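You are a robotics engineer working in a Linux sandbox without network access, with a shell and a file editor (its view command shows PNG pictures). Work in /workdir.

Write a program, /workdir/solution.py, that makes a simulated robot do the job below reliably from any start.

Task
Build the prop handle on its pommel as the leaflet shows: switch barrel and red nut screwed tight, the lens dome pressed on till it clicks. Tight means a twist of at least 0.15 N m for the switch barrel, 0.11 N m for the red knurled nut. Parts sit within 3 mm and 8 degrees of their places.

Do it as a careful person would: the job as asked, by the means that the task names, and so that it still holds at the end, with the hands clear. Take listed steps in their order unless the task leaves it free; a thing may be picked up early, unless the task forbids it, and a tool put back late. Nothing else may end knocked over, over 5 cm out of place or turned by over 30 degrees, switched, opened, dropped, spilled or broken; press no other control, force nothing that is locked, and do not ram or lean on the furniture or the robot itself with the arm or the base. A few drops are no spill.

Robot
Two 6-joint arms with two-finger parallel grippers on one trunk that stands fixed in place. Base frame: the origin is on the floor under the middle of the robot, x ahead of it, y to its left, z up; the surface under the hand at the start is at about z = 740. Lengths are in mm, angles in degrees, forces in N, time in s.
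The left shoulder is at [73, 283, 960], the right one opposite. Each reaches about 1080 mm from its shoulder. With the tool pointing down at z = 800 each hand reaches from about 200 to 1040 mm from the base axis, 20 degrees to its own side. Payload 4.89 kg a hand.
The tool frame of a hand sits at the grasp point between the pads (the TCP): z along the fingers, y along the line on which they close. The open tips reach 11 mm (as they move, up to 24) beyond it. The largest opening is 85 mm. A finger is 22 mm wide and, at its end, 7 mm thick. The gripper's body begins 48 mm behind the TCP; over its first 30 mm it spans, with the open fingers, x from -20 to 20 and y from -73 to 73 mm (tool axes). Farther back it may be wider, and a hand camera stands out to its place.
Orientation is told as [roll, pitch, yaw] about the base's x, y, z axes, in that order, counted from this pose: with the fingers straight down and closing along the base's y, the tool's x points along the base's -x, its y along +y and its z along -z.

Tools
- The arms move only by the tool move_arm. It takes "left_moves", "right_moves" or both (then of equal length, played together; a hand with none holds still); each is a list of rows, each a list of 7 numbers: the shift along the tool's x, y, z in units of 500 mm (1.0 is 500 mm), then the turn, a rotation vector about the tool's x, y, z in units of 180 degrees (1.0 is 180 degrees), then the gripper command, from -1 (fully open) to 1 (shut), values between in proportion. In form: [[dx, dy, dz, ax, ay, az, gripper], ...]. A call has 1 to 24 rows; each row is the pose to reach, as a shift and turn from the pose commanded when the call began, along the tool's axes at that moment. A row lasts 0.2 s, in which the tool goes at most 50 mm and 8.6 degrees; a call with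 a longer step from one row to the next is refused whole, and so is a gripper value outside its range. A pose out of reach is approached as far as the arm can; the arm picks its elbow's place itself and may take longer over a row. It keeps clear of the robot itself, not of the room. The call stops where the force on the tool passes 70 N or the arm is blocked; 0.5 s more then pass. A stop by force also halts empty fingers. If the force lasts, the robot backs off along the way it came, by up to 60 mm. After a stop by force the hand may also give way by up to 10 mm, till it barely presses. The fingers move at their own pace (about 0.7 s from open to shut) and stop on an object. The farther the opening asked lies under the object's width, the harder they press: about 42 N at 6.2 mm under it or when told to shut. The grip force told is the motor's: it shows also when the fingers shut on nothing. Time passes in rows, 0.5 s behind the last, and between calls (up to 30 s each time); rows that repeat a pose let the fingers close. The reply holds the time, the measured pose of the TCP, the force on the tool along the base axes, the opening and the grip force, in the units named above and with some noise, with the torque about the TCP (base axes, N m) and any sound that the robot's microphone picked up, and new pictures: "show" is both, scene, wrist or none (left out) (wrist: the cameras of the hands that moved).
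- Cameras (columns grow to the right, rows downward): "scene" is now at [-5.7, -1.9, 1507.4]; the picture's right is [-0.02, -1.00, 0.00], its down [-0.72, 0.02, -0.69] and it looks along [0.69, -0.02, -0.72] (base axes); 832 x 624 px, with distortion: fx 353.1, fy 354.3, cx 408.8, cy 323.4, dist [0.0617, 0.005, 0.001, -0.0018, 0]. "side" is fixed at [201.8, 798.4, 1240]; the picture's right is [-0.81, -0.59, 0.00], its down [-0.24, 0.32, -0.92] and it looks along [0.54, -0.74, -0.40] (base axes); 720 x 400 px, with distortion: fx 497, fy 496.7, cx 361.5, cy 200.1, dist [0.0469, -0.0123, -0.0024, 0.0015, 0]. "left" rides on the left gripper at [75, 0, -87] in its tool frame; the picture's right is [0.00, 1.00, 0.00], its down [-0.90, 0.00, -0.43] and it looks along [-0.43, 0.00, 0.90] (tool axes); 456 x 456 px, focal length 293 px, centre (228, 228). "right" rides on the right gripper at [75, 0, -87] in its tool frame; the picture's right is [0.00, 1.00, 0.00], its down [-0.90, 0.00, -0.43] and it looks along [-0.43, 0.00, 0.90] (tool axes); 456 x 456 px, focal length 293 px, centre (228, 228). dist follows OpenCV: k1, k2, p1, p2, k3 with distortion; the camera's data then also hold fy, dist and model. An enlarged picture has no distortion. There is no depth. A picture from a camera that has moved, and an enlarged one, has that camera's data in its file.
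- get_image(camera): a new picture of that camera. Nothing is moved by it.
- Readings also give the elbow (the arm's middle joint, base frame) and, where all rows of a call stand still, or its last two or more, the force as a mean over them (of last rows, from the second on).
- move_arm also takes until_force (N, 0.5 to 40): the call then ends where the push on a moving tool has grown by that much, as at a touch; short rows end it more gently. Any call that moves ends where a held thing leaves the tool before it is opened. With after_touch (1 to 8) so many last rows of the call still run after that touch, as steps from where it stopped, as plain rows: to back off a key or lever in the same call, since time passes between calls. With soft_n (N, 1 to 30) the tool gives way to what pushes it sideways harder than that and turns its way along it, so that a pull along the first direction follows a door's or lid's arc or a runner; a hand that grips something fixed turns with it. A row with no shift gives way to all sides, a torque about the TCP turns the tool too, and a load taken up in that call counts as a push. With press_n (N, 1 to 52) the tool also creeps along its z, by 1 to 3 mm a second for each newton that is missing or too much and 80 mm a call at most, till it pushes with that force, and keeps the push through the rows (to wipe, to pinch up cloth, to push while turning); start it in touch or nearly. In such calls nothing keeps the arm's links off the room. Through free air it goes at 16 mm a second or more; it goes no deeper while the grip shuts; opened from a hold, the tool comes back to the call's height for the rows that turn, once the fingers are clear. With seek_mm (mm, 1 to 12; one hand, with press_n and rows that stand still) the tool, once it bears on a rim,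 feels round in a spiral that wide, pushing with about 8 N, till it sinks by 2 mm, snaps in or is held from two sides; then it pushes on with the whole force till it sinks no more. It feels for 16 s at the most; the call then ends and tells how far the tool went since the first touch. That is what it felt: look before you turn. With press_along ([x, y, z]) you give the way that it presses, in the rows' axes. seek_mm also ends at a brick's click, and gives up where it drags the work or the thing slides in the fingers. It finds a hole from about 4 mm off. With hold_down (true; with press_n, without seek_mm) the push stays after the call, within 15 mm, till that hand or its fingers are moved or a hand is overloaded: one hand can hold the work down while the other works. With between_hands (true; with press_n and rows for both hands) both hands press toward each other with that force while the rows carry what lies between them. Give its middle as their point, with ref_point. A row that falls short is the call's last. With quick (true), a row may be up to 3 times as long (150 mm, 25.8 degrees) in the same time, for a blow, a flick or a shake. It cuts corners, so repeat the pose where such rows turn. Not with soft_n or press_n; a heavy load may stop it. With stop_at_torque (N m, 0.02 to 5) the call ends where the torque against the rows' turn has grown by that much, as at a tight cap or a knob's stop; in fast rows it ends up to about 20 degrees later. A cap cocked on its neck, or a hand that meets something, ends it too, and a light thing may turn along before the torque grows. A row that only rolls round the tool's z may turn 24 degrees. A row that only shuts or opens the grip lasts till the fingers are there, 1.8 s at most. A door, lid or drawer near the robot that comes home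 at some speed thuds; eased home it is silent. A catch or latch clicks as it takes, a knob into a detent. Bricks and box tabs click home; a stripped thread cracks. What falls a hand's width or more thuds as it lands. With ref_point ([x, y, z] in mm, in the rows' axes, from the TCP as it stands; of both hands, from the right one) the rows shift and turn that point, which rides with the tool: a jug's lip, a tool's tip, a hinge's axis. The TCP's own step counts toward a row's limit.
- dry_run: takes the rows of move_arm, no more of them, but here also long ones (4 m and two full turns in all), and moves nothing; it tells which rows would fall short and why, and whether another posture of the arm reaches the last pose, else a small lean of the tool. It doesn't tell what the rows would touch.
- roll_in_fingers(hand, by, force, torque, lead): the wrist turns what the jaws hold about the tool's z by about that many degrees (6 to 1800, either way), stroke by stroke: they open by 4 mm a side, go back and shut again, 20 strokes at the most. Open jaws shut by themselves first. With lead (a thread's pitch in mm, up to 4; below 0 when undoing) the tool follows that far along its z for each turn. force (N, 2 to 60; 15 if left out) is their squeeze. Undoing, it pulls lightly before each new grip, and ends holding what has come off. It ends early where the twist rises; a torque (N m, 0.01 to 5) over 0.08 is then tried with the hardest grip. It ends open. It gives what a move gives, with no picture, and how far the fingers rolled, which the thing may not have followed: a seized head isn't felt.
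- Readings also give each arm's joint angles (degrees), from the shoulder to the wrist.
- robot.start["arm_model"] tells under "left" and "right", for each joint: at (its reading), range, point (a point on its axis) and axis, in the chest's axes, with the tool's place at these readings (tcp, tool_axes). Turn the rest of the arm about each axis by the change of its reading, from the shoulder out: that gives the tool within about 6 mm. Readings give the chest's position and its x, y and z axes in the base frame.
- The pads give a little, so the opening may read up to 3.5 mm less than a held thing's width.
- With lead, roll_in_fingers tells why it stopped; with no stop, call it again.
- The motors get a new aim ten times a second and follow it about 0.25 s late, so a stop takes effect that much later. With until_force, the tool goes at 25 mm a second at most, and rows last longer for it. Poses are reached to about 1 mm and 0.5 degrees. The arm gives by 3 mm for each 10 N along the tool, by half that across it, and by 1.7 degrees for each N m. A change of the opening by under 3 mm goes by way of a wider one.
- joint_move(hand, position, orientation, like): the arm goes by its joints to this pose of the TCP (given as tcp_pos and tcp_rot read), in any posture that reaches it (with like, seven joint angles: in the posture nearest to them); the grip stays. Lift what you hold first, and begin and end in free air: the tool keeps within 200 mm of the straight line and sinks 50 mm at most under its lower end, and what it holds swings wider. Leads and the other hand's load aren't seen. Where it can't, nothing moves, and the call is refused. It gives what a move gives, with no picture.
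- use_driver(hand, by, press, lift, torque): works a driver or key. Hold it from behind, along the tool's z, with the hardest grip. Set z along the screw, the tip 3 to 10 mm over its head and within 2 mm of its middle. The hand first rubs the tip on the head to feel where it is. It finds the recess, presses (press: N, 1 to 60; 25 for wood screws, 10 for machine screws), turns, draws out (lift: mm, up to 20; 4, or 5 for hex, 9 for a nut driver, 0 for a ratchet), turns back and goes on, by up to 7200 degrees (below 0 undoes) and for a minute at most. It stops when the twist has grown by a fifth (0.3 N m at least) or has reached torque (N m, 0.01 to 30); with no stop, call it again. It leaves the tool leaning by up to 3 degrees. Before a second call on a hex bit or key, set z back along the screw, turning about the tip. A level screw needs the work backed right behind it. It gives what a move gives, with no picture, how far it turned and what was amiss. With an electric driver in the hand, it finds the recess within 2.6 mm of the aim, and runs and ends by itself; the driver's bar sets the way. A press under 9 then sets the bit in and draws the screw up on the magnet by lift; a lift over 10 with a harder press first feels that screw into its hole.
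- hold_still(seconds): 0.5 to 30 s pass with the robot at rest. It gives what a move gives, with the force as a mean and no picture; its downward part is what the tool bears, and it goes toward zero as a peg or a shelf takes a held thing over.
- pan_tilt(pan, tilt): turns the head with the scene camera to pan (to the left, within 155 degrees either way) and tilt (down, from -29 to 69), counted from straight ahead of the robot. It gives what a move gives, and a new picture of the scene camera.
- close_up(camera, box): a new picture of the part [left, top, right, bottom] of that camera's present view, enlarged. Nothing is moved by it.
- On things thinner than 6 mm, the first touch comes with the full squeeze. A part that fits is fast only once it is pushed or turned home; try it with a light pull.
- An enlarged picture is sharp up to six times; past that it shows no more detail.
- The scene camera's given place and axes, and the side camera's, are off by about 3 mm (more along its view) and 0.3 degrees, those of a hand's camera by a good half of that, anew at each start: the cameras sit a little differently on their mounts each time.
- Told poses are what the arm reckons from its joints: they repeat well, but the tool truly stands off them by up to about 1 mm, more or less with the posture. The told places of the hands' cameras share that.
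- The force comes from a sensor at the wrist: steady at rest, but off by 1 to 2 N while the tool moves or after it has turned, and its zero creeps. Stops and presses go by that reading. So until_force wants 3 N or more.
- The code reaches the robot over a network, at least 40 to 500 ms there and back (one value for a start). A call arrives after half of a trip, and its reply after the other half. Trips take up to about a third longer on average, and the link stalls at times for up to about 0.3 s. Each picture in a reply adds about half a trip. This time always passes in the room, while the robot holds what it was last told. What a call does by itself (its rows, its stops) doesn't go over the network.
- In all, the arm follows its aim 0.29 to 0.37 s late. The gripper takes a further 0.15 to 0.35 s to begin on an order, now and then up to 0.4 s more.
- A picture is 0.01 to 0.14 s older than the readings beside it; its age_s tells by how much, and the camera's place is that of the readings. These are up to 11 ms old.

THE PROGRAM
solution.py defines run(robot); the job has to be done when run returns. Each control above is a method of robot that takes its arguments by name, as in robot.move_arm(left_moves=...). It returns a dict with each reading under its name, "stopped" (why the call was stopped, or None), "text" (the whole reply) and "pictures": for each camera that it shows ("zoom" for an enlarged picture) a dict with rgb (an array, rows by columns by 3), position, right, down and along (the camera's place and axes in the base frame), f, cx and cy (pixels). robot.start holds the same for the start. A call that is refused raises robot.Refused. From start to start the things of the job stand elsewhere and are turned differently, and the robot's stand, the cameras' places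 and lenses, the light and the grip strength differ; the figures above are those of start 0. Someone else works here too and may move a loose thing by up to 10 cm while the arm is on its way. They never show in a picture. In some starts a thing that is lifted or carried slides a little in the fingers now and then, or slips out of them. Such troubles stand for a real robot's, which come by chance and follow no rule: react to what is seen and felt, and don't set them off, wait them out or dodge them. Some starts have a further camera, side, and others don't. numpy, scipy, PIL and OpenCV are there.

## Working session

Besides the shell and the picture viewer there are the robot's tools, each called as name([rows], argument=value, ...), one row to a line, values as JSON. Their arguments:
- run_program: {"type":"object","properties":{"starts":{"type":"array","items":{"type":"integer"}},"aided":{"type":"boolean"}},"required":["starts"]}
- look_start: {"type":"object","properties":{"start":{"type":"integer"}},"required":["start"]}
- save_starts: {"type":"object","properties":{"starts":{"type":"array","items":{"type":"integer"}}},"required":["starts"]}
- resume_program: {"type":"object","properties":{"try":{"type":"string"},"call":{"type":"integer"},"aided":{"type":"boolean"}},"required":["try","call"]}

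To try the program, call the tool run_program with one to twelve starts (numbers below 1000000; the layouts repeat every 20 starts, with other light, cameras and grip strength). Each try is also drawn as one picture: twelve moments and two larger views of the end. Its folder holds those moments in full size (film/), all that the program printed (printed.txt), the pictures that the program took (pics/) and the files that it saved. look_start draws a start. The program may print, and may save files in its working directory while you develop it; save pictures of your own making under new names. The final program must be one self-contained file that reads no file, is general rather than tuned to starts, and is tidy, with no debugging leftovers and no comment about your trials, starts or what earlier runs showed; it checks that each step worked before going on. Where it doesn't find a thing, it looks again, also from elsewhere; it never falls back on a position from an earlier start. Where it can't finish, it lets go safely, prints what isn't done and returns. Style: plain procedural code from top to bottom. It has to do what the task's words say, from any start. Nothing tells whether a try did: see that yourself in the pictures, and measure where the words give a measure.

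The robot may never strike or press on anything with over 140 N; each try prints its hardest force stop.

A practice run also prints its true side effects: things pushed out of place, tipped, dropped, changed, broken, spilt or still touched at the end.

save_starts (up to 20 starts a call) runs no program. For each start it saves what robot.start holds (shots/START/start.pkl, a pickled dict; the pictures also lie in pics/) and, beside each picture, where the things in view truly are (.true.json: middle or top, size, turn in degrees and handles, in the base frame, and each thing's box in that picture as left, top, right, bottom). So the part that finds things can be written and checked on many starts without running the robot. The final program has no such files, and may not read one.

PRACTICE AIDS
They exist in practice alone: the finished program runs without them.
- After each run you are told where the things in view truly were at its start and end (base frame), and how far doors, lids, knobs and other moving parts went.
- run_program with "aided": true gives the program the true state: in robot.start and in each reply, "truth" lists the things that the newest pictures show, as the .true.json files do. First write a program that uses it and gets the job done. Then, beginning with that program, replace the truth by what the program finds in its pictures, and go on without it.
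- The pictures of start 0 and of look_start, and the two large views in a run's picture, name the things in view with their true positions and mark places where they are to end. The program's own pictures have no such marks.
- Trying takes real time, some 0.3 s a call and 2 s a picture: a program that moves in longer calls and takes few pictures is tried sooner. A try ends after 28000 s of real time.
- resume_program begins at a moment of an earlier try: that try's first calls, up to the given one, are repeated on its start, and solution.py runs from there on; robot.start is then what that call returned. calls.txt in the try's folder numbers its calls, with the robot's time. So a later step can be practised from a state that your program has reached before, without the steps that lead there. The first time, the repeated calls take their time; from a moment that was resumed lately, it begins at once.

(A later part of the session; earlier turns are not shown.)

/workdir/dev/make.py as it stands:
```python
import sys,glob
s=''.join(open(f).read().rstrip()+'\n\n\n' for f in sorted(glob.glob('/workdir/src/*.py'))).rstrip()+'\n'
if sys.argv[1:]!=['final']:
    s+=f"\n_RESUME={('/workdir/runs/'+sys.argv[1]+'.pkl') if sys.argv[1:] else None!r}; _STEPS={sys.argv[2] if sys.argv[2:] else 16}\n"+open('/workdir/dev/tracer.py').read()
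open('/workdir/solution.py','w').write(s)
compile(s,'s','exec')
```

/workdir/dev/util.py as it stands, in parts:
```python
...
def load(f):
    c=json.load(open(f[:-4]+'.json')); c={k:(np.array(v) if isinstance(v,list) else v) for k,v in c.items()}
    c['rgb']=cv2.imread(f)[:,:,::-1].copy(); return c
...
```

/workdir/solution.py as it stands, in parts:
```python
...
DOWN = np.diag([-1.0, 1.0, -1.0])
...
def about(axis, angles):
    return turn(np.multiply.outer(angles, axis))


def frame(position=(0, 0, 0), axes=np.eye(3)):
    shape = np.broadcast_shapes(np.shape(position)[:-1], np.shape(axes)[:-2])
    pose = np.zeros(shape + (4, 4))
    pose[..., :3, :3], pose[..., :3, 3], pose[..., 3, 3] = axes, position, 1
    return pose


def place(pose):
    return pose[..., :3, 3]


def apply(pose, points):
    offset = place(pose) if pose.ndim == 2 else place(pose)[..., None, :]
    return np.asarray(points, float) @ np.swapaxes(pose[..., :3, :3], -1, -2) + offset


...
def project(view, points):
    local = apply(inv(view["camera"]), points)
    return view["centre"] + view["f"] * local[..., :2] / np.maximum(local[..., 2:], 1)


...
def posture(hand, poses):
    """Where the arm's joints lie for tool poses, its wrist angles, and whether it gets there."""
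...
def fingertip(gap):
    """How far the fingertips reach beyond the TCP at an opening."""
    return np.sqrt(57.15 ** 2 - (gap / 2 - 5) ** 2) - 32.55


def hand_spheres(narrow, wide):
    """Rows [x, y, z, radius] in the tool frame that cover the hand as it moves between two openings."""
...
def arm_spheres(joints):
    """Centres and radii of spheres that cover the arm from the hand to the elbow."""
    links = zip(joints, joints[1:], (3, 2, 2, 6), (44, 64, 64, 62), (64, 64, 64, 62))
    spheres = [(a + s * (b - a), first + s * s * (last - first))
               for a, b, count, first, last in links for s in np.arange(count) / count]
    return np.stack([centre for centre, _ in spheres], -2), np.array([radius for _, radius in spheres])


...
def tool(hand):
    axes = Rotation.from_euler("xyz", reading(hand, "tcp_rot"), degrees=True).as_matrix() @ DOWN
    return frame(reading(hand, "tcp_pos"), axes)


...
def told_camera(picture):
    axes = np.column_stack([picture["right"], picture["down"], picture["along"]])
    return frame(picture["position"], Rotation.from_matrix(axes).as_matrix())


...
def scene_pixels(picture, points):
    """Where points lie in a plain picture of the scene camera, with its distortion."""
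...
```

```bash
cd /workdir && cat runs/013_start2/trace.txt | cut -c1-200 | head -20; ls runs/013_start2/film; awk '$1>=1130' runs/012_start6/trace.txt | cut -c1-200 | head -50
```

```text
   0    0.0  start
 450  854.5  state
 450  854.5  build white ring
 450  854.5   pick (white ring <690.3 -115.2 754.4 t0.0 y-99> 0.77)
 450  854.5    plan (right <690.4 -124.2 775.7 t0.0v y-89> True) grip <-9.0 0.0 21.3 t0.0v y10> [ 14.   0.   0. -76.] 0.2s
 453  863.2     !! move RuntimeError('the right arm fell short')
 453  863.2     <689.9 -112.1 844.0 t2.3v y-89> goal <690.3 -110.2 833.7 t0.0v y-89> [ 14.2  37.    0.   86.3 124.2  87.8 -76.5]
 453  863.2  Traceback (most recent call last):
  File "solution.py", line 1510, in run
    if world['done'] < 16: build(ORDER[world['done']]); world['done'] += 1
                           ~~~~~^^^^^^^^^^^^^^^^^^^^^^
  File "solution.py", line 1501, in build
    return _build(kind)
  File "solution.py", line 1454, in g
    try: r = f(*a, **k)
             ~^^^^^^^^^
  File "solution.py", line 1367, in build
    hand = fetch(kind)
  File "solution.py", line 1156, in fetch
    hand, direct = pick(locate(kind))
00_0s.png
01_52s.png
02_78s.png
03_118s.png
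04_152s.png
05_217s.png
06_272s.png
07_379s.png
08_473s.png
09_652s.png
10_763s.png
11_867s.png
1131 1871.2   tighten True [0.01, 0.08, 0.04, 0.05, 0.18, 0.22, 0.22, 0.22, 0.25, 0.25, 0.28, 0.28, 0.04]
1132 1872.5   inspect left
1134 1874.9    fit (#1134) (<637.8 47.8 983.2 t0.8 y-0> 0.50) d [ 0.09  0.51 -0.14]
1134 1874.9  state
1134 1874.9  build lens dome
1134 1874.9   pick (lens dome <462.6 122.5 758.8 t0.0 y-75> 0.75)
1134 1874.9    plan (left <462.6 122.5 776.1 t0.0v y175> True) grip <0.0 0.0 17.3 t0.0v y-110> [-21.   0.   0. -16.] 0.0s
1138 1881.1    recognise #1138 lens dome -> (<462.4 122.8 758.8 t0.0 y-94> 0.78)
1138 1881.1    recognise #1138 lens dome -> (<462.4 122.8 758.8 t0.0 y-94> 0.78)
1138 1881.1    plan (left <462.4 122.8 776.1 t0.0v y176> True) grip <0.0 0.0 17.3 t0.0v y-90> [-21.   0.   0. -16.] 0.1s
1140 1885.9    feel 0 <462.4 122.6 775.7 t0.3v y176> err [-0.02 -0.17 -0.44] F [-0.5 -0.3  0.3]
1141 1887.7    grip 20.8 40.7 F [0.  0.1 0.1]
1142 1889.5   thread_on left
1142 1889.5    line_up left
1147 1895.2     fit (#1145 #1147) (<638.0 47.6 999.4 t0.0 y0> 0.47) d [0.33 0.32 0.05]
1147 1895.2     look_in_hand left
1148 1895.2      fit (#1148) (<640.7 23.2 1027.8 t8.4 y-100> 0.65) d [ 0.67 -0.1  -0.72]
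1148 1895.2      fit (#1148) (<641.7 23.1 1026.8 t3.9 y-100> 0.65) d [ 1.72 -0.24 -1.69]
1151 1902.0     >> heard: snap
1152 1903.5    feel 1.66 <638.3 47.5 1016.3 t2.2v y170> err [ 0.09 -0.18  1.65] F [ 1.  -0.2  0.6]
1154 1906.7   press_dome
1158 1909.8    fit (#1156 #1158) (<638.5 47.7 998.5 t0.0 y0> 0.54) d [ 0.82  0.44 -1.33]
1159 1912.0    grip 0.0 33.1 F [ 0.   0.1 -0.5]
1162 1917.6    feel 5.04 <638.6 47.5 1032.4 t0.1v y180> err [ 0.1  -0.21  5.04] F [-0.4  0.2  0.3]
1163 1919.6    press 20  [639.2, 47.5, 1032.1] [-1.0, 0.1, 20.3]
1164 1921.6    press 30  [639.1, 47.2, 1032.0] [-0.5, 0.8, 31.2]
1165 1923.6    press 40  [639.7, 47.6, 1032.1] [-1.2, -0.2, 38.6]
1166 1925.6    press 50  [640.1, 47.2, 1032.0] [-1.5, 1.5, 50.3]
1167 1927.0    !! press_dome RuntimeError('the left arm fell short')
1167 1927.0  clear_hands
1169 1930.6   !! clear_hands RuntimeError('the left arm fell short')
1169 1930.6  clear_hands
1170 1933.2  survey
1174 1934.4   fit (#1174) (<631.9 43.5 744.0 t0.5 y0> 0.86) d [-5.81 -3.8   4.74]
1174 1934.4   parts
1174 1934.4  state
1174 1934.4  build lens dome
1174 1934.4   press_dome
1178 1941.1    fit (#1176 #1178) (<638.1 47.6 999.4 t0.0 y-0> 0.58) d [ 0.47  0.3  -0.42]
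1179 1943.0    grip 0.0 32.9 F [-0.3  0.2 -0.2]
1182 1948.6    feel 4.13 <638.2 47.7 1032.4 t0.3v y180> err [0.05 0.12 4.13] F [0.5 0.3 0.9]
1183 1950.6    press 20  [638.2, 47.8, 1032.1] [0.5, -0.3, 18.3]
1184 1952.6    press 30  [638.9, 47.7, 1031.9] [0.2, 0.2, 28.6]
1185 1954.6    press 40  [639.2, 47.2, 1031.8] [0.0, 1.3, 40.7]
1186 1956.5    press 50  [639.2, 47.2, 1031.7] [0.0, 0.8, 50.1]
1187 1958.1    !! press_dome RuntimeError('the left arm fell short')
1187 1958.1  clear_hands
1190 1964.6  survey
1194 1965.8   fit (#1194) (<631.9 43.5 744.0 t0.5 y0> 0.86) d [-5.79 -3.81  4.73]
1194 1965.8   parts
```

View /workdir/runs/013_start2/film.png

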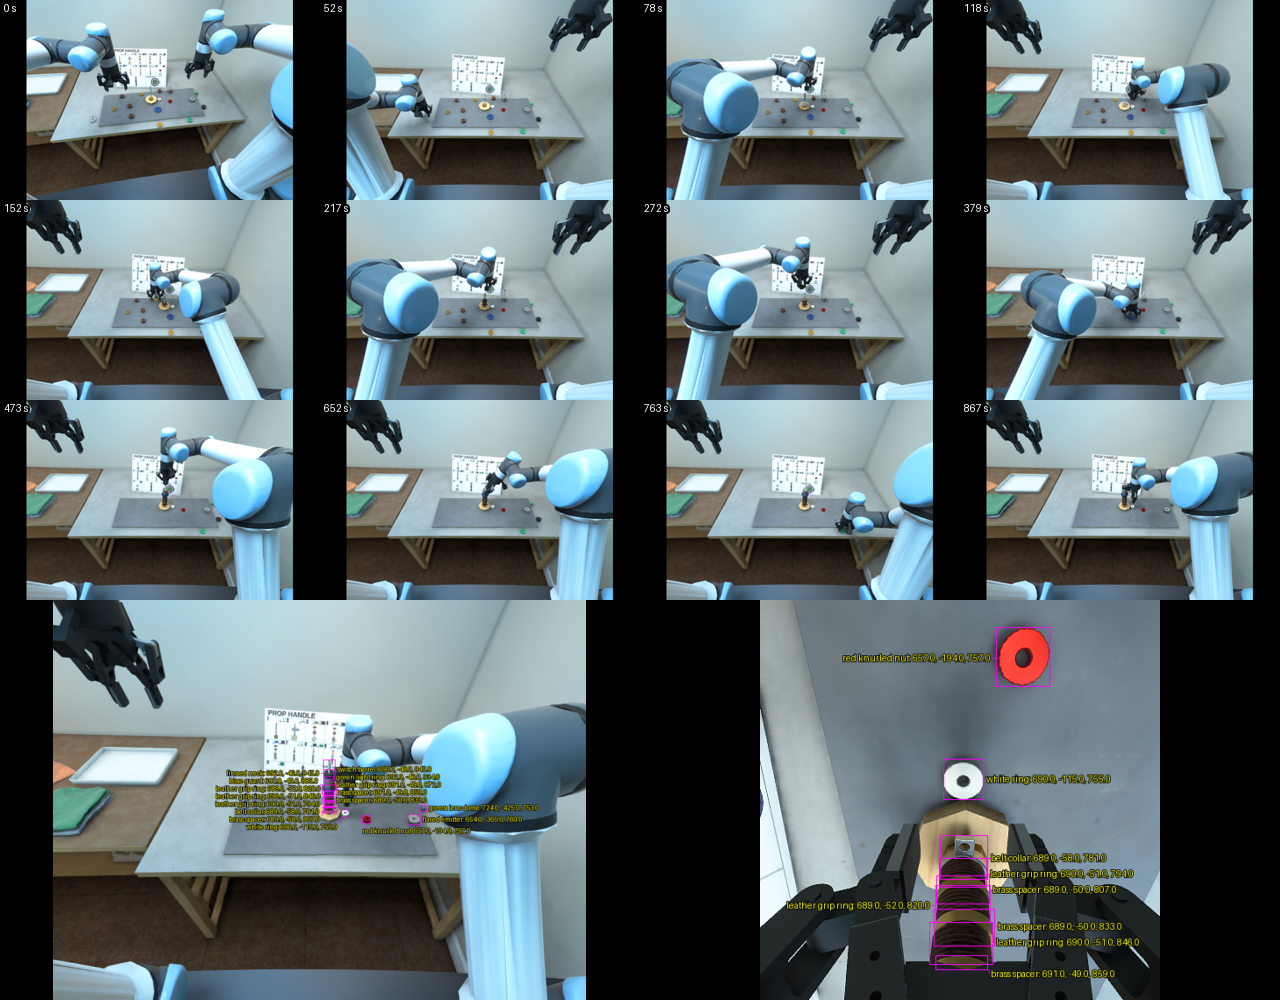

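```bash
cd /workdir && tail -3 runs/013_start2/calls.txt; python dev/make.py 012_start2/state449 1
cat >> solution.py <<'E'
_run2=run
def run(robot):
    _run2(robot)
    pic=robot.get_image(camera='scene')['pictures']['scene']
    c=scene_pixels(pic,np.array([[690.,-90,930]]))[0]
    z=robot.close_up(camera='scene',box=[c[0]-70,c[1]-55,c[0]+70,c[1]+50])['pictures']['zoom']
    cv2.imwrite('a.png',z['rgb'][:,:,::-1]); out=[z]
    goal=frame((440,-30,900), about(Y,-70)@DOWN)
    print(posture('left',goal))
    out.append((tool('right'),))
    _pk.dump(out,open('o.pkl','wb'))
E
```

```text
454 864.6 s hold_still
455 865.9 s hold_still
456 867.2 s hold_still
```

resume_program(try="012_start2", call=449)

```text
start 2: the program ran to its end; ended at 864 s after 6 calls; force stops 0; side effects: sh glow is still touched; sh neck is still touched; picture: runs/014_start2/film.png
truly, at the start (base frame, mm): belt collar middle [571.0, 354.0, 745.0], turned 16.0 degrees; leather grip ring middle [776.0, -130.0, 760.0], turned 103.0 degrees; brass spacer middle [634.0, 220.0, 755.0], turned 144.0 degrees; leather grip ring middle [552.0, 97.0, 760.0], turned -39.0 degrees; brass spacer middle [469.0, -89.0, 744.0], turned -90.0 degrees; leather grip ring middle [754.0, 169.0, 760.0], turned 106.0 degrees; brass spacer middle [763.0, 16.0, 755.0], turned 11.0 degrees; leather grip ring middle [647.0, 109.0, 760.0], turned 69.0 degrees; blue guard middle [591.0, -92.0, 755.0], turned -140.0 degrees; green light ring middle [481.0, -299.0, 744.0], turned -72.0 degrees; finned neck middle [579.0, -431.0, 747.0], turned -62.0 degrees; white ring middle [690.0, -115.0, 755.0], turned -65.0 degrees; flared emitter middle [654.0, -365.0, 760.0], turned -165.0 degrees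; switch barrel middle [761.0, -210.0, 806.0], turned -79.0 degrees; red knurled nut middle [657.0, -194.0, 757.0], turned -142.0 degrees; green lens dome middle [724.0, -424.0, 753.0], turned -69.0 degrees
truly, at the end (base frame, mm): belt collar middle [689.0, -57.0, 781.0], turned -91.0 degrees; leather grip ring middle [690.0, -51.0, 794.0], turned 109.0 degrees; brass spacer middle [690.0, -50.0, 833.0], turned 111.0 degrees; leather grip ring middle [691.0, -50.0, 846.0], turned -54.0 degrees; brass spacer middle [692.0, -49.0, 859.0], turned -103.0 degrees; leather grip ring middle [690.0, -51.0, 820.0], turned 87.0 degrees; brass spacer middle [690.0, -50.0, 807.0], turned 8.0 degrees; leather grip ring middle [692.0, -48.0, 872.0], turned 53.0 degrees; blue guard middle [692.0, -49.0, 885.0], turned -149.0 degrees; green light ring middle [693.0, -46.0, 933.0], turned -104.0 degrees; finned neck middle [694.0, -45.0, 945.0], turned -11.0 degrees; white ring middle [690.0, -115.0, 755.0], turned -65.0 degrees; flared emitter middle [654.0, -365.0, 760.0], turned -165.0 degrees; switch barrel middle [692.0, -47.0, 945.0], turned -53.0 degrees; red knurled nut middle [657.0, -194.0, 757.0], turned -142.0 degrees; green lens dome middle [724.0, -425.0, 753.0], turned -72.0 degrees
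CRASH
{'joints': (array([313.14, -30.  , 946.17]), array([212.59, -30.  , 982.77]), array([181.84,  13.74, 898.27]), array([291.45,  90.82, 898.27]), array([ 225.34,  184.85, 1273.03])), 'angles': array([-54.89,  57.67,  50.24, -25.94]), 'reached': np.True_}
```

View /workdir/runs/014_start2/a.png

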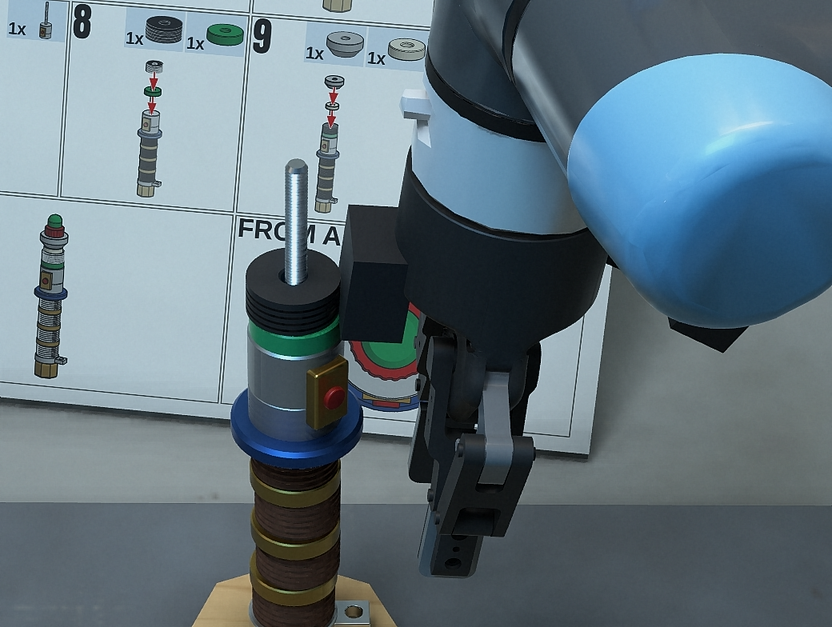

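```bash
cd /workdir && python - <<'E'
import pickle,sys
sys.path.insert(0,'.')
import subprocess; subprocess.run('python dev/make.py final && cp solution.py dev/sol.py',shell=True)
sys.path.insert(0,'dev')
from sol import *
z,(T,)=pickle.load(open('runs/014_start2/o.pkl','rb'))
v=dict(camera=told_camera(z),f=z['f'],centre=np.array([z['cx'],z['cy']])-.5)
from scipy.optimize import least_squares
print(T.round(2))
# corners: near-bottom-outer (347,340), near-top-outer (354,264), far-top-outer (349,205)
def res(p):
    x,y,z0,z1=p
    s=np.sign(-T[0,1])
    pts=[(x,s*y,z0),(x,s*y,z1),(x,-s*y,z1)]
    return (project(v,apply(T,pts))-[(347,340),(354,264),(349,205)]).ravel()
r=least_squares(res,[-54,12,-85,-120]); print(r.x,r.fun)
print(project(v,np.array([[695,-43.5,1000.]])), project(v,apply(T,[(0,np.sign(-T[0,1])*(45.6/2+7),fingertip(45.6))])))
im=z['rgb'].copy()
for x,y,zz,rr in hand_spheres(45.6,45.6):
    p=project(v,apply(T,[(x,y,zz)]))[0]; cv2.circle(im,tuple(p.astype(int).tolist()),int(rr*v['f']/norm(place(T)-place(v['camera'])-0)*1.07),(255,0,0),1)
c,rad=arm_spheres(posture('right',T)['joints'])
for cc,rr in zip(c,rad):
    p=project(v,cc[None])[0]; cv2.circle(im,tuple(p.astype(int).tolist()),int(rr*v['f']/norm(cc-place(v['camera']))),(255,255,0),1)
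cv2.imwrite('dev/o1.png',im[:,:,::-1])
E
```

```text
[[ 1.000e-02 -1.000e+00  2.000e-02  6.930e+02]
 [-1.000e+00 -1.000e-02  7.000e-02 -1.087e+02]
 [-7.000e-02 -2.000e-02 -1.000e+00  8.516e+02]
 [ 0.000e+00  0.000e+00  0.000e+00  1.000e+00]]
[ -52.23672547   16.6300215   -82.51623779 -116.72148899] [-3.15589537 -0.50978951  1.94081821  0.60447127  1.15570207 -0.11196042]
[[295.01609593 160.07212102]] [[447.53417286 573.96105194]]
```

View /workdir/dev/o1.png

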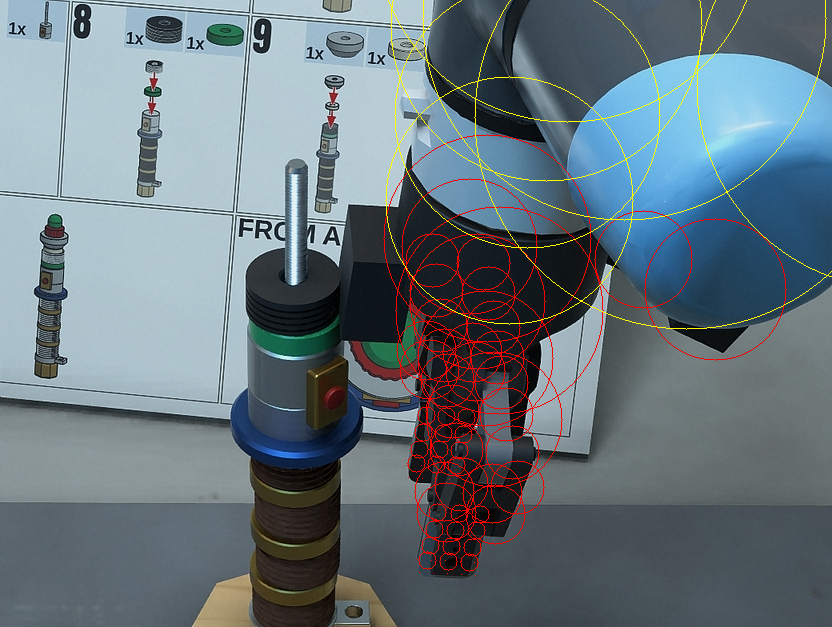

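```bash
cd /workdir && awk '$1>=221 && $1<=394' runs/012_start2/trace.txt | grep -v recognise | cut -c1-260 | head -90
```

```text
 221  402.9    fit (#221) (<688.7 -52.2 885.0 t0.2 y-0> 0.76) d [-0.05 -0.09  0.65]
 221  402.9  state
 221  402.9  build switch barrel
 221  402.9   pick (switch barrel <762.2 -209.0 770.4 t0.0 y-106> 0.66)
 221  402.9    plan (right <762.2 -209.0 851.4 t0.0v y-136> True) grip <0.0 0.0 81.1 t0.0v y-30> [  6.   0.   0. -38.] 0.0s
 225  412.2    find_marker #225 switch barrel -> (<763.3 -209.2 770.4 t0.0 y-169> 0.46)
 225  412.2    plan (right <763.3 -209.2 851.4 t0.0v y-139> True) grip <-0.0 0.0 81.1 t0.0v y30> [  6.   0.   0. -35.] 0.0s
 227  418.1    feel 0 <763.2 -208.9 851.0 t0.1v y-138> err [-0.1   0.25 -0.44] F [-0.1 -0.3  0.2]
 228  419.8    grip 7.6 27.9 F [-0.2 -0.6 -0.1]
 229  421.7   thread_on right
 229  421.7    line_up right
 235  429.0     fit (#233 #235) (<688.4 -52.1 898.0 t0.0 y0> 0.55) d [-0.32  0.07 -0.56]
 235  429.0     look_in_hand right
 236  429.0      fit (#236) (<707.0 -73.4 940.4 t5.4 y-179> 0.57) d [-0.18 -0.1  -0.31]
 236  429.0      fit (#236) (<707.0 -73.4 940.3 t5.4 y-179> 0.57) d [-0.16 -0.09 -0.4 ]
 240  437.7    feel 3.89 <688.6 -52.5 993.9 t0.4v y-150> err [ 0.26 -0.28  3.87] F [0.2 0.4 0.2]
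 241  439.4    press 6  [688.8, -52.4, 993.9] [-0.4, -0.3, 6.0]
 242  442.7     press 6  [689.3, -52.5, 993.7] [-0.1, -1.3, 4.1]
 243  446.0     press 6  [688.9, -52.0, 993.4] [0.3, -2.7, 5.0]
 243  446.0    wind True <688.9 -52.0 993.4 t0.2v y35> F [ 0.3 -2.7  5. ] -0.04
 245  449.9   run_down right switch barrel
 249  456.9    fit (#247 #249) (<688.4 -52.4 1004.4 t0.0 y0> 0.53) d [-0.38 -0.27  3.  ]
 252  464.2    feel 0 <688.7 -52.4 994.8 t0.1v y-161> err [0.32 0.02 0.45] F [0.2 0.1 0.4]
 254  468.4    grip 7.6 27.6 F [-0.6  1.5 -1.4]
 256  476.4    wind False <688.4 -52.1 993.0 t0.2v y40> F [ 0.8 -2.   1.5] -0.06
 259  483.0   inspect right
 261  484.9    fit (#261) (<688.3 -52.2 911.9 t0.1 y-180> 0.69) d [-0.51 -0.02  3.56]
 261  484.9    find_marker #261 switch barrel -> (<688.3 -52.2 911.9 t0.1 y-180> 0)
 263  488.5    fit (#263) (<688.0 -52.2 911.2 t0.3 y180> 0.70) d [-0.74 -0.04  2.82]
 263  488.5    find_marker #263 switch barrel -> (<688.0 -52.2 911.2 t0.3 y180> 0)
 265  493.9    fit (#265) (<688.4 -52.6 911.3 t0.3 y-180> 0.64) d [-0.38 -0.49  2.9 ]
 265  493.9    find_marker #265 switch barrel -> (<688.4 -52.6 911.3 t0.3 y-180> 0)
 268  502.1    fit (#268) (<687.7 -52.1 911.8 t0.2 y180> 0.80) d [-1.03  0.03  3.43]
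 268  502.1    find_marker #268 switch barrel -> (<687.7 -52.1 911.8 t0.2 y19> 0.27)
 271  512.0    fit (#271) (<687.7 -52.8 911.3 t0.2 y180> 0.63) d [-1.05 -0.71  2.91]
 271  512.0    find_marker #271 switch barrel -> (<687.7 -52.8 911.3 t0.2 y46> 0.53)
 271  512.0   reach_in 50
 275  527.1    feel 0 <692.6 -46.5 920.4 t30.2v y-119> err [0.72 0.04 0.94] F [0.3 0.4 0. ]
 277  531.2    grip 35.2 27.9 F [-0.3  0.2  0.1]
 299  566.9   tighten False [-0.03, -0.04, 0.05, -0.03, -0.04, -0.04, -0.03, -0.03, -0.06, -0.0, -0.06, -0.07, -0.02, -0.05, -0.04, -0.05, -0.06, -0.03, -0.07, -0.02, -0.0, -0.0, -0.0, -0.07]
 300  568.3   >> left hand out of reach, approached as far as the arm can: row 2 (row 2: joint 3 at its end (1 is at the shoulder); short by 22.0 mm and 0.0 degrees)
 300  568.3   !! build RuntimeError('the left arm fell short')
 300  568.3  clear_hands
 302  573.8  survey
 306  575.1   fit (#306) (<687.3 -51.8 738.6 t0.2 y-0> 0.88) d [-1.42  0.32 -0.77]
 306  575.1   parts red[657, -194]t0:0.84 gre[482, -299]t0:0.81 fla[654, -365]t0:0.81 fin[579, -431]t0:0.80 len[722, -422]t49:0.79 whi[690, -115]t0:0.76
 306  575.1  state
 306  575.1  build switch barrel
 306  575.1   run_down right switch barrel
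 310  584.8    fit (#308 #310) (<688.0 -52.4 1003.9 t0.0 y-0> 0.53) d [-0.74 -0.29  2.53]
 312  590.4    feel 0 <688.4 -52.3 994.1 t0.3v y-160> err [0.38 0.13 0.22] F [0.1 0.5 0.5]
 314  594.8    grip 7.6 27.8 F [-0.7  1.2 -1.1]
 316  601.4    wind True <687.8 -52.9 992.7 t0.2v y39> F [ 1.8 -2.1  1.2] -0.05
 320  609.9    grip 7.2 27.8 F [-0.9  0.7 -1.3]
 322  616.9    wind True <688.1 -52.7 991.9 t0.2v y39> F [ 1.5 -2.   1.6] -0.08
 326  625.6    grip 7.6 28.5 F [-0.6  1.4 -0.7]
 327  629.4    wind False <687.7 -52.8 991.8 t0.1v y-161> F [ 1.7 -1.4  1.2] -0.02
 330  633.9   inspect right
 332  635.8    fit (#332) (<688.3 -52.3 909.0 t0.1 y46> 0.69) d [-0.47 -0.15  0.62]
 332  635.8    find_marker #332 switch barrel -> (<688.3 -52.3 909.0 t0.1 y46> 0)
 334  639.3    fit (#334) (<688.2 -52.2 908.7 t0.2 y46> 0.66) d [-0.6  -0.02  0.39]
 334  639.3    find_marker #334 switch barrel -> (<688.2 -52.2 908.7 t0.2 y-76> 0.57)
 334  639.3   reach_in 50
 337  648.1    feel 0 <687.9 -59.1 919.2 t29.6v y-91> err [-0.75 -0.54 -0.26] F [ 0.6 -0.9  0. ]
 339  652.3    grip 35.6 27.2 F [-0.3 -0.8  0. ]
 361  687.7   tighten False [0.05, 0.09, 0.1, 0.07, 0.03, 0.07, 0.07, 0.1, 0.13, 0.11, 0.1, 0.14, 0.14, 0.1, 0.09, 0.14, 0.12, 0.13, 0.14, 0.13, 0.12, 0.17, 0.17, 0.07]
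 362  689.6   run_down right switch barrel
 367  695.7    fit (#365 #367) (<688.7 -52.6 999.5 t0.0 y-0> 0.55) d [-0.05 -0.47 -1.88]
 370  703.2    feel 0 <688.7 -53.0 990.0 t0.0v y-160> err [-0.01 -0.39  0.52] F [-0.3  0.9  0.4]
 372  707.5    grip 7.6 26.8 F [-1.1  2.3 -1.1]
 374  714.6    wind False <688.7 -52.5 988.6 t0.1v y40> F [ 0.7 -1.5  1.5] -0.07
 377  720.4   inspect right
 380  723.6    fit (#380) (<688.6 -52.4 908.6 t0.2 y-76> 0.61) d [-0.18 -0.26  0.3 ]
 380  723.6    find_marker #380 switch barrel -> (<688.6 -52.4 908.6 t0.2 y-135> 0.52)
 380  723.6   reach_in 50
 384  734.2    feel 0 <682.7 -54.8 919.6 t30.0v y-150> err [-0.53  0.58  0.14] F [-0.3  0.1  0. ]
 386  737.6    grip 35.6 27.3 F [0.  0.5 0.3]
 393  749.0   tighten True [-0.01, 0.13, 0.18, 0.22, 0.21, 0.2, 0.28, 0.28, 0.06]
 394  750.9  state
 394  750.9  build green light ring
 394  750.9   pick (green light ring <481.5 -298.7 743.9 t0.0 y-122> 0.81)
 394  750.9    plan (right <481.5 -298.7 764.2 t0.0v y168> True) grip <0.0 -0.0 20.3 t0.0v y-70> [-2.  0.  0. 10.] 0.1s
```

```bash
cd /workdir && grep -E 'build|wind|tighten|run_down|reach_in|!!' runs/012_start6/trace.txt | awk '$1>=230 && $1<=1134' | cut -c1-330
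```

```text
 243  412.5    wind True <639.6 47.5 993.5 t0.9v y44> F [-2.1  4.6  3.9] -0.01
 245  416.5   run_down left switch barrel
 257  440.6    wind False <638.4 47.3 992.5 t0.1v y158> F [0.2 0.  0.3] -0.01
 264  450.2   reach_in 50
 291  496.1   tighten False [0.04, 0.06, 0.02, 0.08, 0.08, 0.07, 0.1, 0.07, 0.11, 0.1, 0.15, 0.13, 0.19, 0.17, 0.18, 0.18, 0.2, 0.21, 0.24, 0.25, 0.25, 0.26, 0.26, 0.25]
 292  497.9   run_down left switch barrel
 303  515.4    wind False <638.0 46.9 991.4 t0.2v y-42> F [0.  0.1 0. ] -0.02
 308  522.7   reach_in 50
 335  565.7   tighten False [0.02, 0.04, 0.01, 0.04, 0.04, 0.04, -0.02, 0.02, 0.07, 0.02, 0.05, 0.03, 0.02, 0.06, 0.06, 0.05, 0.02, 0.04, 0.05, 0.06, 0.02, 0.04, 0.04, -0.01]
 336  567.5   run_down left switch barrel
 348  589.6    wind False <637.7 47.7 992.5 t0.1v y157> F [-0.1  0.   0.2] -0.02
 360  613.1   reach_in 50
 388  663.8   tighten False [0.11, 0.08, 0.09, 0.07, 0.1, 0.12, 0.12, 0.16, 0.09, 0.12, 0.12, 0.12, 0.09, 0.11, 0.08, 0.11, 0.09, 0.13, 0.11, 0.13, 0.09, 0.11, 0.11, 0.08]
 389  665.6   !! build RuntimeError('the right arm fell short')
 394  670.0  build switch barrel
 394  670.0   run_down left switch barrel
 403  688.1    wind False <637.3 47.8 992.3 t0.3v y-43> F [ 0.5 -0.4  0.5] -0.01
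 415  711.9   reach_in 50
 442  758.8   tighten False [0.04, 0.07, 0.06, 0.06, 0.05, 0.07, 0.07, 0.09, 0.04, 0.08, 0.11, 0.06, 0.08, 0.07, 0.07, 0.04, 0.05, 0.05, 0.02, 0.05, 0.03, 0.04, 0.04, 0.01]
 443  760.6   run_down left switch barrel
 454  782.4    wind False <637.5 47.2 990.1 t0.0v y156> F [-0.5  0.5  0.8] -0.02
 463  796.9   reach_in 50
 490  839.9   tighten False [-0.02, -0.02, -0.09, -0.08, -0.04, 0.02, 0.01, 0.02, 0.04, 0.04, 0.04, 0.02, 0.03, 0.03, 0.06, 0.07, 0.09, 0.11, 0.07, 0.1, 0.08, 0.11, 0.11, 0.07]
 491  841.6   run_down left switch barrel
 503  866.4    wind False <638.2 47.2 990.4 t0.0v y-1> F [1.8 3.7 3.7] 0.09
 513  883.2   reach_in 50
 540  926.4   tighten False [0.06, 0.04, 0.02, 0.03, 0.04, -0.0, 0.04, 0.01, -0.03, 0.03, 0.05, 0.07, 0.07, 0.08, 0.1, 0.08, 0.1, 0.06, 0.09, 0.08, 0.12, 0.1, 0.1, 0.07]
 541  928.1   !! build RuntimeError('the left arm fell short')
 546  933.3  build switch barrel
 546  933.3   run_down left switch barrel
 557  959.2    wind True <638.4 47.6 988.5 t0.2v y-1> F [2.6 3.8 3.9] 0.13
 563  971.6    wind False <637.8 47.1 988.3 t0.1v y158> F [0.1 0.2 1.4] -0.06
 569  978.8   reach_in 50
 582 1003.6   tighten True [-0.01, 0.11, 0.05, 0.1, 0.15, 0.21, 0.21, 0.3, 0.3, 0.04]
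 583 1005.6  build green light ring
 606 1044.9  build finned neck
 626 1076.3  build white ring
 648 1111.8  build flared emitter
 670 1148.7  build red knurled nut
 690 1183.0   run_down left red knurled nut
 702 1207.8    wind False <637.4 47.8 1010.8 t0.4v y102> F [0.5 2.3 2.1] 0.04
 738 1260.4   tighten False [0.0, 0.03, 0.03, 0.02, 0.03, 0.02, 0.03, 0.02, 0.04, 0.04, 0.05, 0.06, 0.05, 0.05, 0.06, 0.06, 0.05, 0.06, 0.07, 0.07, 0.07, 0.08, 0.07, 0.07, 0.08, 0.08, 0.09, 0.09, 0.08, 0.11, 0.09, 0.1, 0.1, 0.07]
 741 1265.5   run_down left red knurled nut
 751 1285.3    wind True <638.1 47.4 1008.9 t0.2v y-1> F [1.6 3.2 3.8] 0.12
 756 1294.4    wind False <637.8 47.0 1008.7 t0.1v y-42> F [-0.1  0.4  0.2] -0.02
 792 1346.6   tighten False [0.18, 0.2, 0.2, 0.19, 0.21, 0.2, 0.22, 0.22, 0.22, 0.22, 0.21, 0.21, 0.23, 0.23, 0.22, 0.23, 0.23, 0.23, 0.23, 0.24, 0.24, 0.23, 0.24, 0.25, 0.26, 0.26, 0.25, 0.26, 0.26, 0.26, 0.26, 0.26, 0.26, 0.25]
 795 1351.6   run_down left red knurled nut
 804 1368.5    wind False <637.8 47.2 1007.9 t0.1v y158> F [2.3 4.5 5.3] 0.16
 840 1419.1   tighten False [0.17, 0.19, 0.18, 0.19, 0.2, 0.21, 0.21, 0.2, 0.22, 0.21, 0.22, 0.22, 0.22, 0.21, 0.22, 0.23, 0.23, 0.23, 0.22, 0.24, 0.24, 0.23, 0.24, 0.24, 0.24, 0.25, 0.25, 0.26, 0.25, 0.26, 0.26, 0.25, 0.25, 0.24]
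 843 1423.9   run_down left red knurled nut
 852 1437.7    wind False <638.1 47.6 1009.0 t0.2v y-43> F [-0.2 -0.2 -0.3] -0.01
 888 1491.3   tighten False [0.17, 0.19, 0.21, 0.21, 0.2, 0.21, 0.21, 0.21, 0.21, 0.22, 0.21, 0.23, 0.23, 0.23, 0.22, 0.24, 0.22, 0.24, 0.24, 0.24, 0.24, 0.25, 0.25, 0.26, 0.26, 0.24, 0.26, 0.26, 0.25, 0.25, 0.26, 0.27, 0.27, 0.25]
 891 1496.3   !! build RuntimeError('the red knurled nut does not get tight')
 896 1500.7  build red knurled nut
 896 1500.7   run_down left red knurled nut
 906 1523.2    wind True <638.6 47.8 1007.1 t0.4v y-2> F [1.  3.  3.3] 0.11
 912 1537.7    wind True <638.2 47.4 1006.1 t0.4v y-1> F [1.5 3.6 3.8] 0.14
 917 1547.4    wind False <638.1 46.7 1005.5 t0.1v y-73> F [0.1 0.3 0.7] 0.01
 953 1599.6   tighten False [0.17, 0.19, 0.2, 0.21, 0.21, 0.21, 0.21, 0.21, 0.21, 0.22, 0.23, 0.22, 0.22, 0.23, 0.22, 0.24, 0.23, 0.23, 0.25, 0.25, 0.25, 0.25, 0.24, 0.25, 0.25, 0.25, 0.25, 0.26, 0.26, 0.26, 0.26, 0.26, 0.26, 0.25]
 956 1604.4   run_down left red knurled nut
 965 1620.0    wind False <638.6 47.2 1005.2 t0.1v y-124> F [1.3 2.1 2.3] 0.06
1001 1673.6   tighten False [0.17, 0.18, 0.2, 0.19, 0.19, 0.2, 0.22, 0.21, 0.2, 0.21, 0.23, 0.21, 0.23, 0.23, 0.21, 0.22, 0.23, 0.23, 0.23, 0.25, 0.24, 0.25, 0.25, 0.25, 0.25, 0.25, 0.25, 0.26, 0.25, 0.25, 0.26, 0.26, 0.26, 0.25]
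1004 1678.4   run_down left red knurled nut
1013 1692.4    wind False <637.6 47.1 1005.2 t0.2v y-59> F [ 0.7 -0.1  0.1] -0.01
1049 1745.2   tighten False [0.19, 0.19, 0.2, 0.21, 0.2, 0.22, 0.2, 0.21, 0.22, 0.23, 0.22, 0.22, 0.22, 0.22, 0.19, 0.22, 0.25, 0.23, 0.23, 0.24, 0.24, 0.25, 0.26, 0.26, 0.24, 0.26, 0.27, 0.27, 0.26, 0.27, 0.27, 0.27, 0.27, 0.25]
1052 1750.0   run_down left red knurled nut
1062 1767.4    wind False <638.2 47.6 1004.7 t0.1v y158> F [-1.1  0.   0. ] 0.0
1098 1820.0   tighten False [0.02, 0.03, 0.03, 0.04, 0.04, 0.05, 0.04, 0.04, 0.04, 0.05, 0.06, 0.05, 0.06, 0.07, 0.08, 0.05, 0.07, 0.07, 0.08, 0.07, 0.08, 0.09, 0.09, 0.09, 0.08, 0.1, 0.1, 0.11, 0.1, 0.1, 0.11, 0.11, 0.11, 0.09]
1101 1825.0   !! build RuntimeError('the red knurled nut does not get tight')
1106 1829.4  build red knurled nut
1106 1829.4   run_down left red knurled nut
1116 1849.5    wind False <638.3 47.4 1003.7 t0.3v y158> F [-0.4 -0.3  0.2] -0.1
1131 1871.2   tighten True [0.01, 0.08, 0.04, 0.05, 0.18, 0.22, 0.22, 0.22, 0.25, 0.25, 0.28, 0.28, 0.04]
1134 1874.9  build lens dome
```

```bash
cd /workdir; ls runs; for r in runs/00[6-9]* runs/01[01]*; do echo $r $(tail -1 $r/calls.txt); done; grep -il 'nut' runs/0*/printed.txt
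```

```text
002_start0
003_start0
004_start0
004_start19
004_start4
004_start8
005_start1
005_start10
005_start13
006_start0
007_start0
008_start0
009_start0
010_start0
010_start12
010_start17
010_start19
010_start2
010_start4
010_start6
010_start7
010_start8
010_start9
011_start0
012_start2
012_start6
013_start2
014_start2
runs/006_start0 64 56.6 s move_arm
runs/007_start0 52 110.6 s close_up
runs/008_start0 149 261.9 s close_up
runs/009_start0 202 336.7 s close_up
runs/010_start0 7 3.4 s get_image
runs/010_start12 7 5.7 s get_image
runs/010_start17 7 3.3 s get_image
runs/010_start19 7 3.0 s get_image
runs/010_start2 6 4.9 s get_image
runs/010_start4 7 4.1 s get_image
runs/010_start6 7 4.3 s get_image
runs/010_start7 7 4.1 s get_image
runs/010_start8 7 5.0 s get_image
runs/010_start9 7 4.3 s get_image
runs/011_start0 35 46.0 s move_arm
runs/002_start0/printed.txt
runs/011_start0/printed.txt
runs/012_start2/printed.txt
runs/012_start6/printed.txt
```

```bash
cd /workdir && cut -c1-200 runs/009_start0/printed.txt | tail -70; grep -n -A60 '^def run' runs/009_start0/solution.py | cut -c1-200 | head -80
```

```text
(149.9, 0.08, 3.7, '') (149.9, 0.07, 3.5, '') (-90.0, -0.03, -3.0, '') [787.0, -2.4, 990.0]
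(149.9, 0.04, 3.1, '') (149.8, 0.04, 3.2, '') (-90.0, -0.05, -2.8, '') [787.1, -2.4, 989.2]
(150.2, 0.05, 3.2, '') (150.2, 0.06, 3.2, '') (-90.1, 0.01, -3.4, '') [787.4, -2.3, 988.9]
stop t 152.9 [787.1, -2.4, 989.0] yaw 141.5 err [-0.3  0.   0. ] [ -0.2   0.  111.4] F [1.0, 0.3, 0.0] Tz -0.07 gap 7.6 41.9 stopped in row 3 (right hand): the torque grew by the amount asked; the com
[('white', [788.0, -2.0, 779.0], -84.0, [775.0, 783.0]), ('switc', [789.0, -4.0, 944.0], 50.0, [889.0, 1000.0])]
(138.7, 0.0, -0.5, '') (135.7, 0.03, 0.0, '') (133.1, 0.09, 0.5, '') (129.9, 0.06, 0.0, '') (126.9, 0.05, 0.2, '') (123.8, 0.02, -0.1, '') (120.9, 0.07, -0.6, '') (118.1, 0.08, -0.4, '') (115.2, 0.11,
open (105.6, -0.01, -0.3, '')
[('white', [788.0, -2.0, 779.0], -91.0, [775.0, 783.0]), ('switc', [789.0, -4.0, 944.0], 43.0, [889.0, 1000.0])]
up t 173.0 [700.2, -99.9, 1049.8] yaw 0.4 err [ 0.2  0.1 -0.2] [-0.1 -0.2  0.4] F [3.5, -6.7, -3.1] Tz -0.06 gap 85.2 0.1
seen [ 637.46 -331.84  759.02] 0.5447417310002625
pre t 178.4 [635.9, -331.9, 797.1] yaw 0.5 err [-1.6 -0.1 -0.2] [-0.   0.1  0.1] F [2.7, -6.0, -2.9] Tz -0.05 gap 45.2 0.0
down t 179.9 [636.1, -332.2, 777.3] yaw 0.5 err [-1.4 -0.4 -0. ] [0.  0.  0.1] F [0.8, -0.3, -0.8] Tz 0.01 gap 45.2 0.0
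shut t 181.8 [636.0, -332.2, 777.2] yaw 0.5 err [-1.5 -0.4 -0.1] [0.  0.  0.1] F [1.1, -0.3, -0.8] Tz 0.0 gap 28.8 42.4
in hand [-1.3   0.38 18.28] [-2.11  0.06 19.72] [-0.2  -0.61] 0.5239890632388494
over t 187.7 [785.9, -2.6, 1028.9] yaw 0.5 err [ 0.3 -0.5  0.2] [0.  0.  0.1] F [0.5, -0.8, -0.5] Tz 0.0 gap 28.8 41.6
on t 191.4 [785.6, -2.3, 1011.2] yaw 0.5 err [ 0.  -0.2  7.5] [-0.   0.1  0.1] F [0.5, 0.2, -0.4] Tz -0.02 gap 28.8 41.7 stopped in row 15 (right hand): the force on the tool changed by as much as was
[('white', [788.0, -2.0, 779.0], -91.0, [775.0, 783.0]), ('switc', [790.0, -4.0, 944.0], 43.0, [889.0, 1000.0]), ('red k', [788.0, -2.0, 991.0], 45.0, [985.0, 997.0])]
first t 193.7 [786.0, -2.7, 1011.0] yaw -99.7 err [ 0.4 -0.6  0.1] [-0.  -0.1 -0.1] F [3.3, -5.4, -3.0] Tz -0.06 gap 28.8 41.7
(150.1, 0.06, 3.3, '') (150.1, 0.05, 4.5, '') (-90.1, -0.04, -3.5, '') [786.9, -3.2, 1009.5]
(150.3, 0.05, 2.9, '') (150.2, 0.06, 2.8, '') (-90.1, -0.08, -3.1, '') [786.4, -3.2, 1008.9]
(150.4, 0.02, 2.4, '') (150.3, 0.03, 3.0, '') (-89.7, -0.05, -3.1, '') [786.6, -3.0, 1008.6]
(149.9, 0.06, 2.3, '') (149.9, 0.06, 2.3, '') (-90.2, -0.04, -2.4, '') [786.5, -2.6, 1007.2]
(150.2, 0.03, 3.5, '') (150.1, 0.04, 3.8, '') (-90.0, -0.06, -3.3, '') [786.0, -3.0, 1006.8]
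(150.1, 0.04, 3.6, '') (149.6, 0.06, 3.2, '') (-90.4, -0.04, -2.8, '') [786.1, -2.9, 1005.7]
(150.4, 0.05, 2.7, '') (150.3, 0.05, 2.4, '') (-89.9, -0.02, -3.1, '') [786.3, -2.6, 1005.1]
(150.4, 0.06, 2.8, '') (150.3, 0.06, 2.7, '') (-89.8, -0.06, -3.9, '') [786.8, -2.8, 1004.3]
stop t 296.4 [786.5, -2.6, 1003.6] yaw 16.3 err [ 0.9 -0.5  0. ] [  0.2  -0.1 106.3] F [0.7, -1.3, -0.2] Tz -0.15 gap 28.4 41.6 stopped in row 3 (right hand): the torque grew by the amount asked; the 
[('white', [787.0, -2.0, 779.0], -84.0, [775.0, 783.0]), ('switc', [788.0, -4.0, 944.0], 45.0, [888.0, 1000.0]), ('red k', [786.0, -3.0, 983.0], 52.0, [977.0, 990.0])]
(13.8, 0.02, -0.1, '') (10.7, 0.05, -0.4, '') (8.0, 0.15, -1.1, '') (5.2, 0.16, -0.5, '') (2.2, 0.19, -1.0, '') (-1.1, 0.17, -0.5, '') (-3.5, 0.3, -0.6, '') (-6.2, 0.47, -0.9, '') (-9.5, 0.41, -1.3, '
open (-145.1, -0.08, -4.0, '')
[('white', [787.0, -2.0, 779.0], -91.0, [775.0, 783.0]), ('switc', [789.0, -4.0, 944.0], 30.0, [889.0, 1000.0]), ('red k', [788.0, -2.0, 983.0], 32.0, [977.0, 989.0])]




















                                                                                                                                                                                                        
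231:def run(robot):
232-    robot=Log(robot)
233-    S['r']=robot.hold_still(seconds=.5); h='right'; AIM[h]=meas(h); GAP[h]=14
234-    tr=lambda:print([(t['name'][:5],t['centre'],t['yaw'],t['foot_top_z']) for t in robot.close_up(camera='scene',box=[330,200,470,305])['truth'] if t['centre'][2]>770])
235-    def spin(a,ang=23,dz=0,**kw): return go(robot,h,AIM[h][:3,3]-[0,0,dz],R=turn([0,0,a])@AIM[h][:3,:3],ang=ang,**kw)
236-    def tz(): r=S['r']; return (r[h+'_tcp_rot'][2],r[h+'_ft_torque'][2],r[h+'_contact_force'][2],r.get('heard',''))
237-    def screw(opn,n):
238-        for k in range(n):
239-            go(robot,h,gap=opn); y=S['r'][h+'_tcp_rot'][2]; spin((150-y)/2); spin((150-y)/2); a=tz(); go(robot,h,gap=0); b=tz()
240-            for j in range(2):
241-                if spin(-120,15,1.25/3,stop_at_torque=.08)['stopped']: say(h,'stop'); AIM[h]=meas(h); return
242-            print(a,b,tz(),S['r'][h+'_tcp_pos'])
243-    screw(16,5); tr()
244-    for k in range(12): spin(-3,1.5); print(tz(),end=' ')
245-    tr(); go(robot,h,gap=30); print('open',tz()); tr()
246-    go(robot,h,[770,-2,1050]); go(robot,h,[700,-100,1050],rpy(0,0,0),gap=85,hold=1,tag='up'); calibrate(robot,h)
247-    tip=np.array([787.75,-2.1,1000.])
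248-    m=ringm(14.2,12,.4,1.1,5,4.25); G=pick(robot,h,[639,-332,757],m,29,10,1050)
249-    go(robot,h,tip+[0,0,45],hold=1); G=inhand(robot,h,G,m,29)
250-    off=-AIM[h][:3,:3]@G[:3,3]+[0,0,6]
251-    go(robot,h,tip+off+[0,0,3],tag='over'); go(robot,h,tip+off+[0,0,-22],step=1.5,until_force=5,tag='on'); tr()
252-    spin(-100,15,.35,tag='first')
253-    screw(38,12); tr()
254-    for k in range(50):
255-        spin(-3 if k<20 else -6,3); print(tz(),end=' ')
256-        if S['r'].get('heard') or S['r'][h+'_tcp_rot'][2]<-140: break
257-    tr(); go(robot,h,gap=40); print('open',tz()); tr()
258-    print('\n'*20+' '*1500)
```

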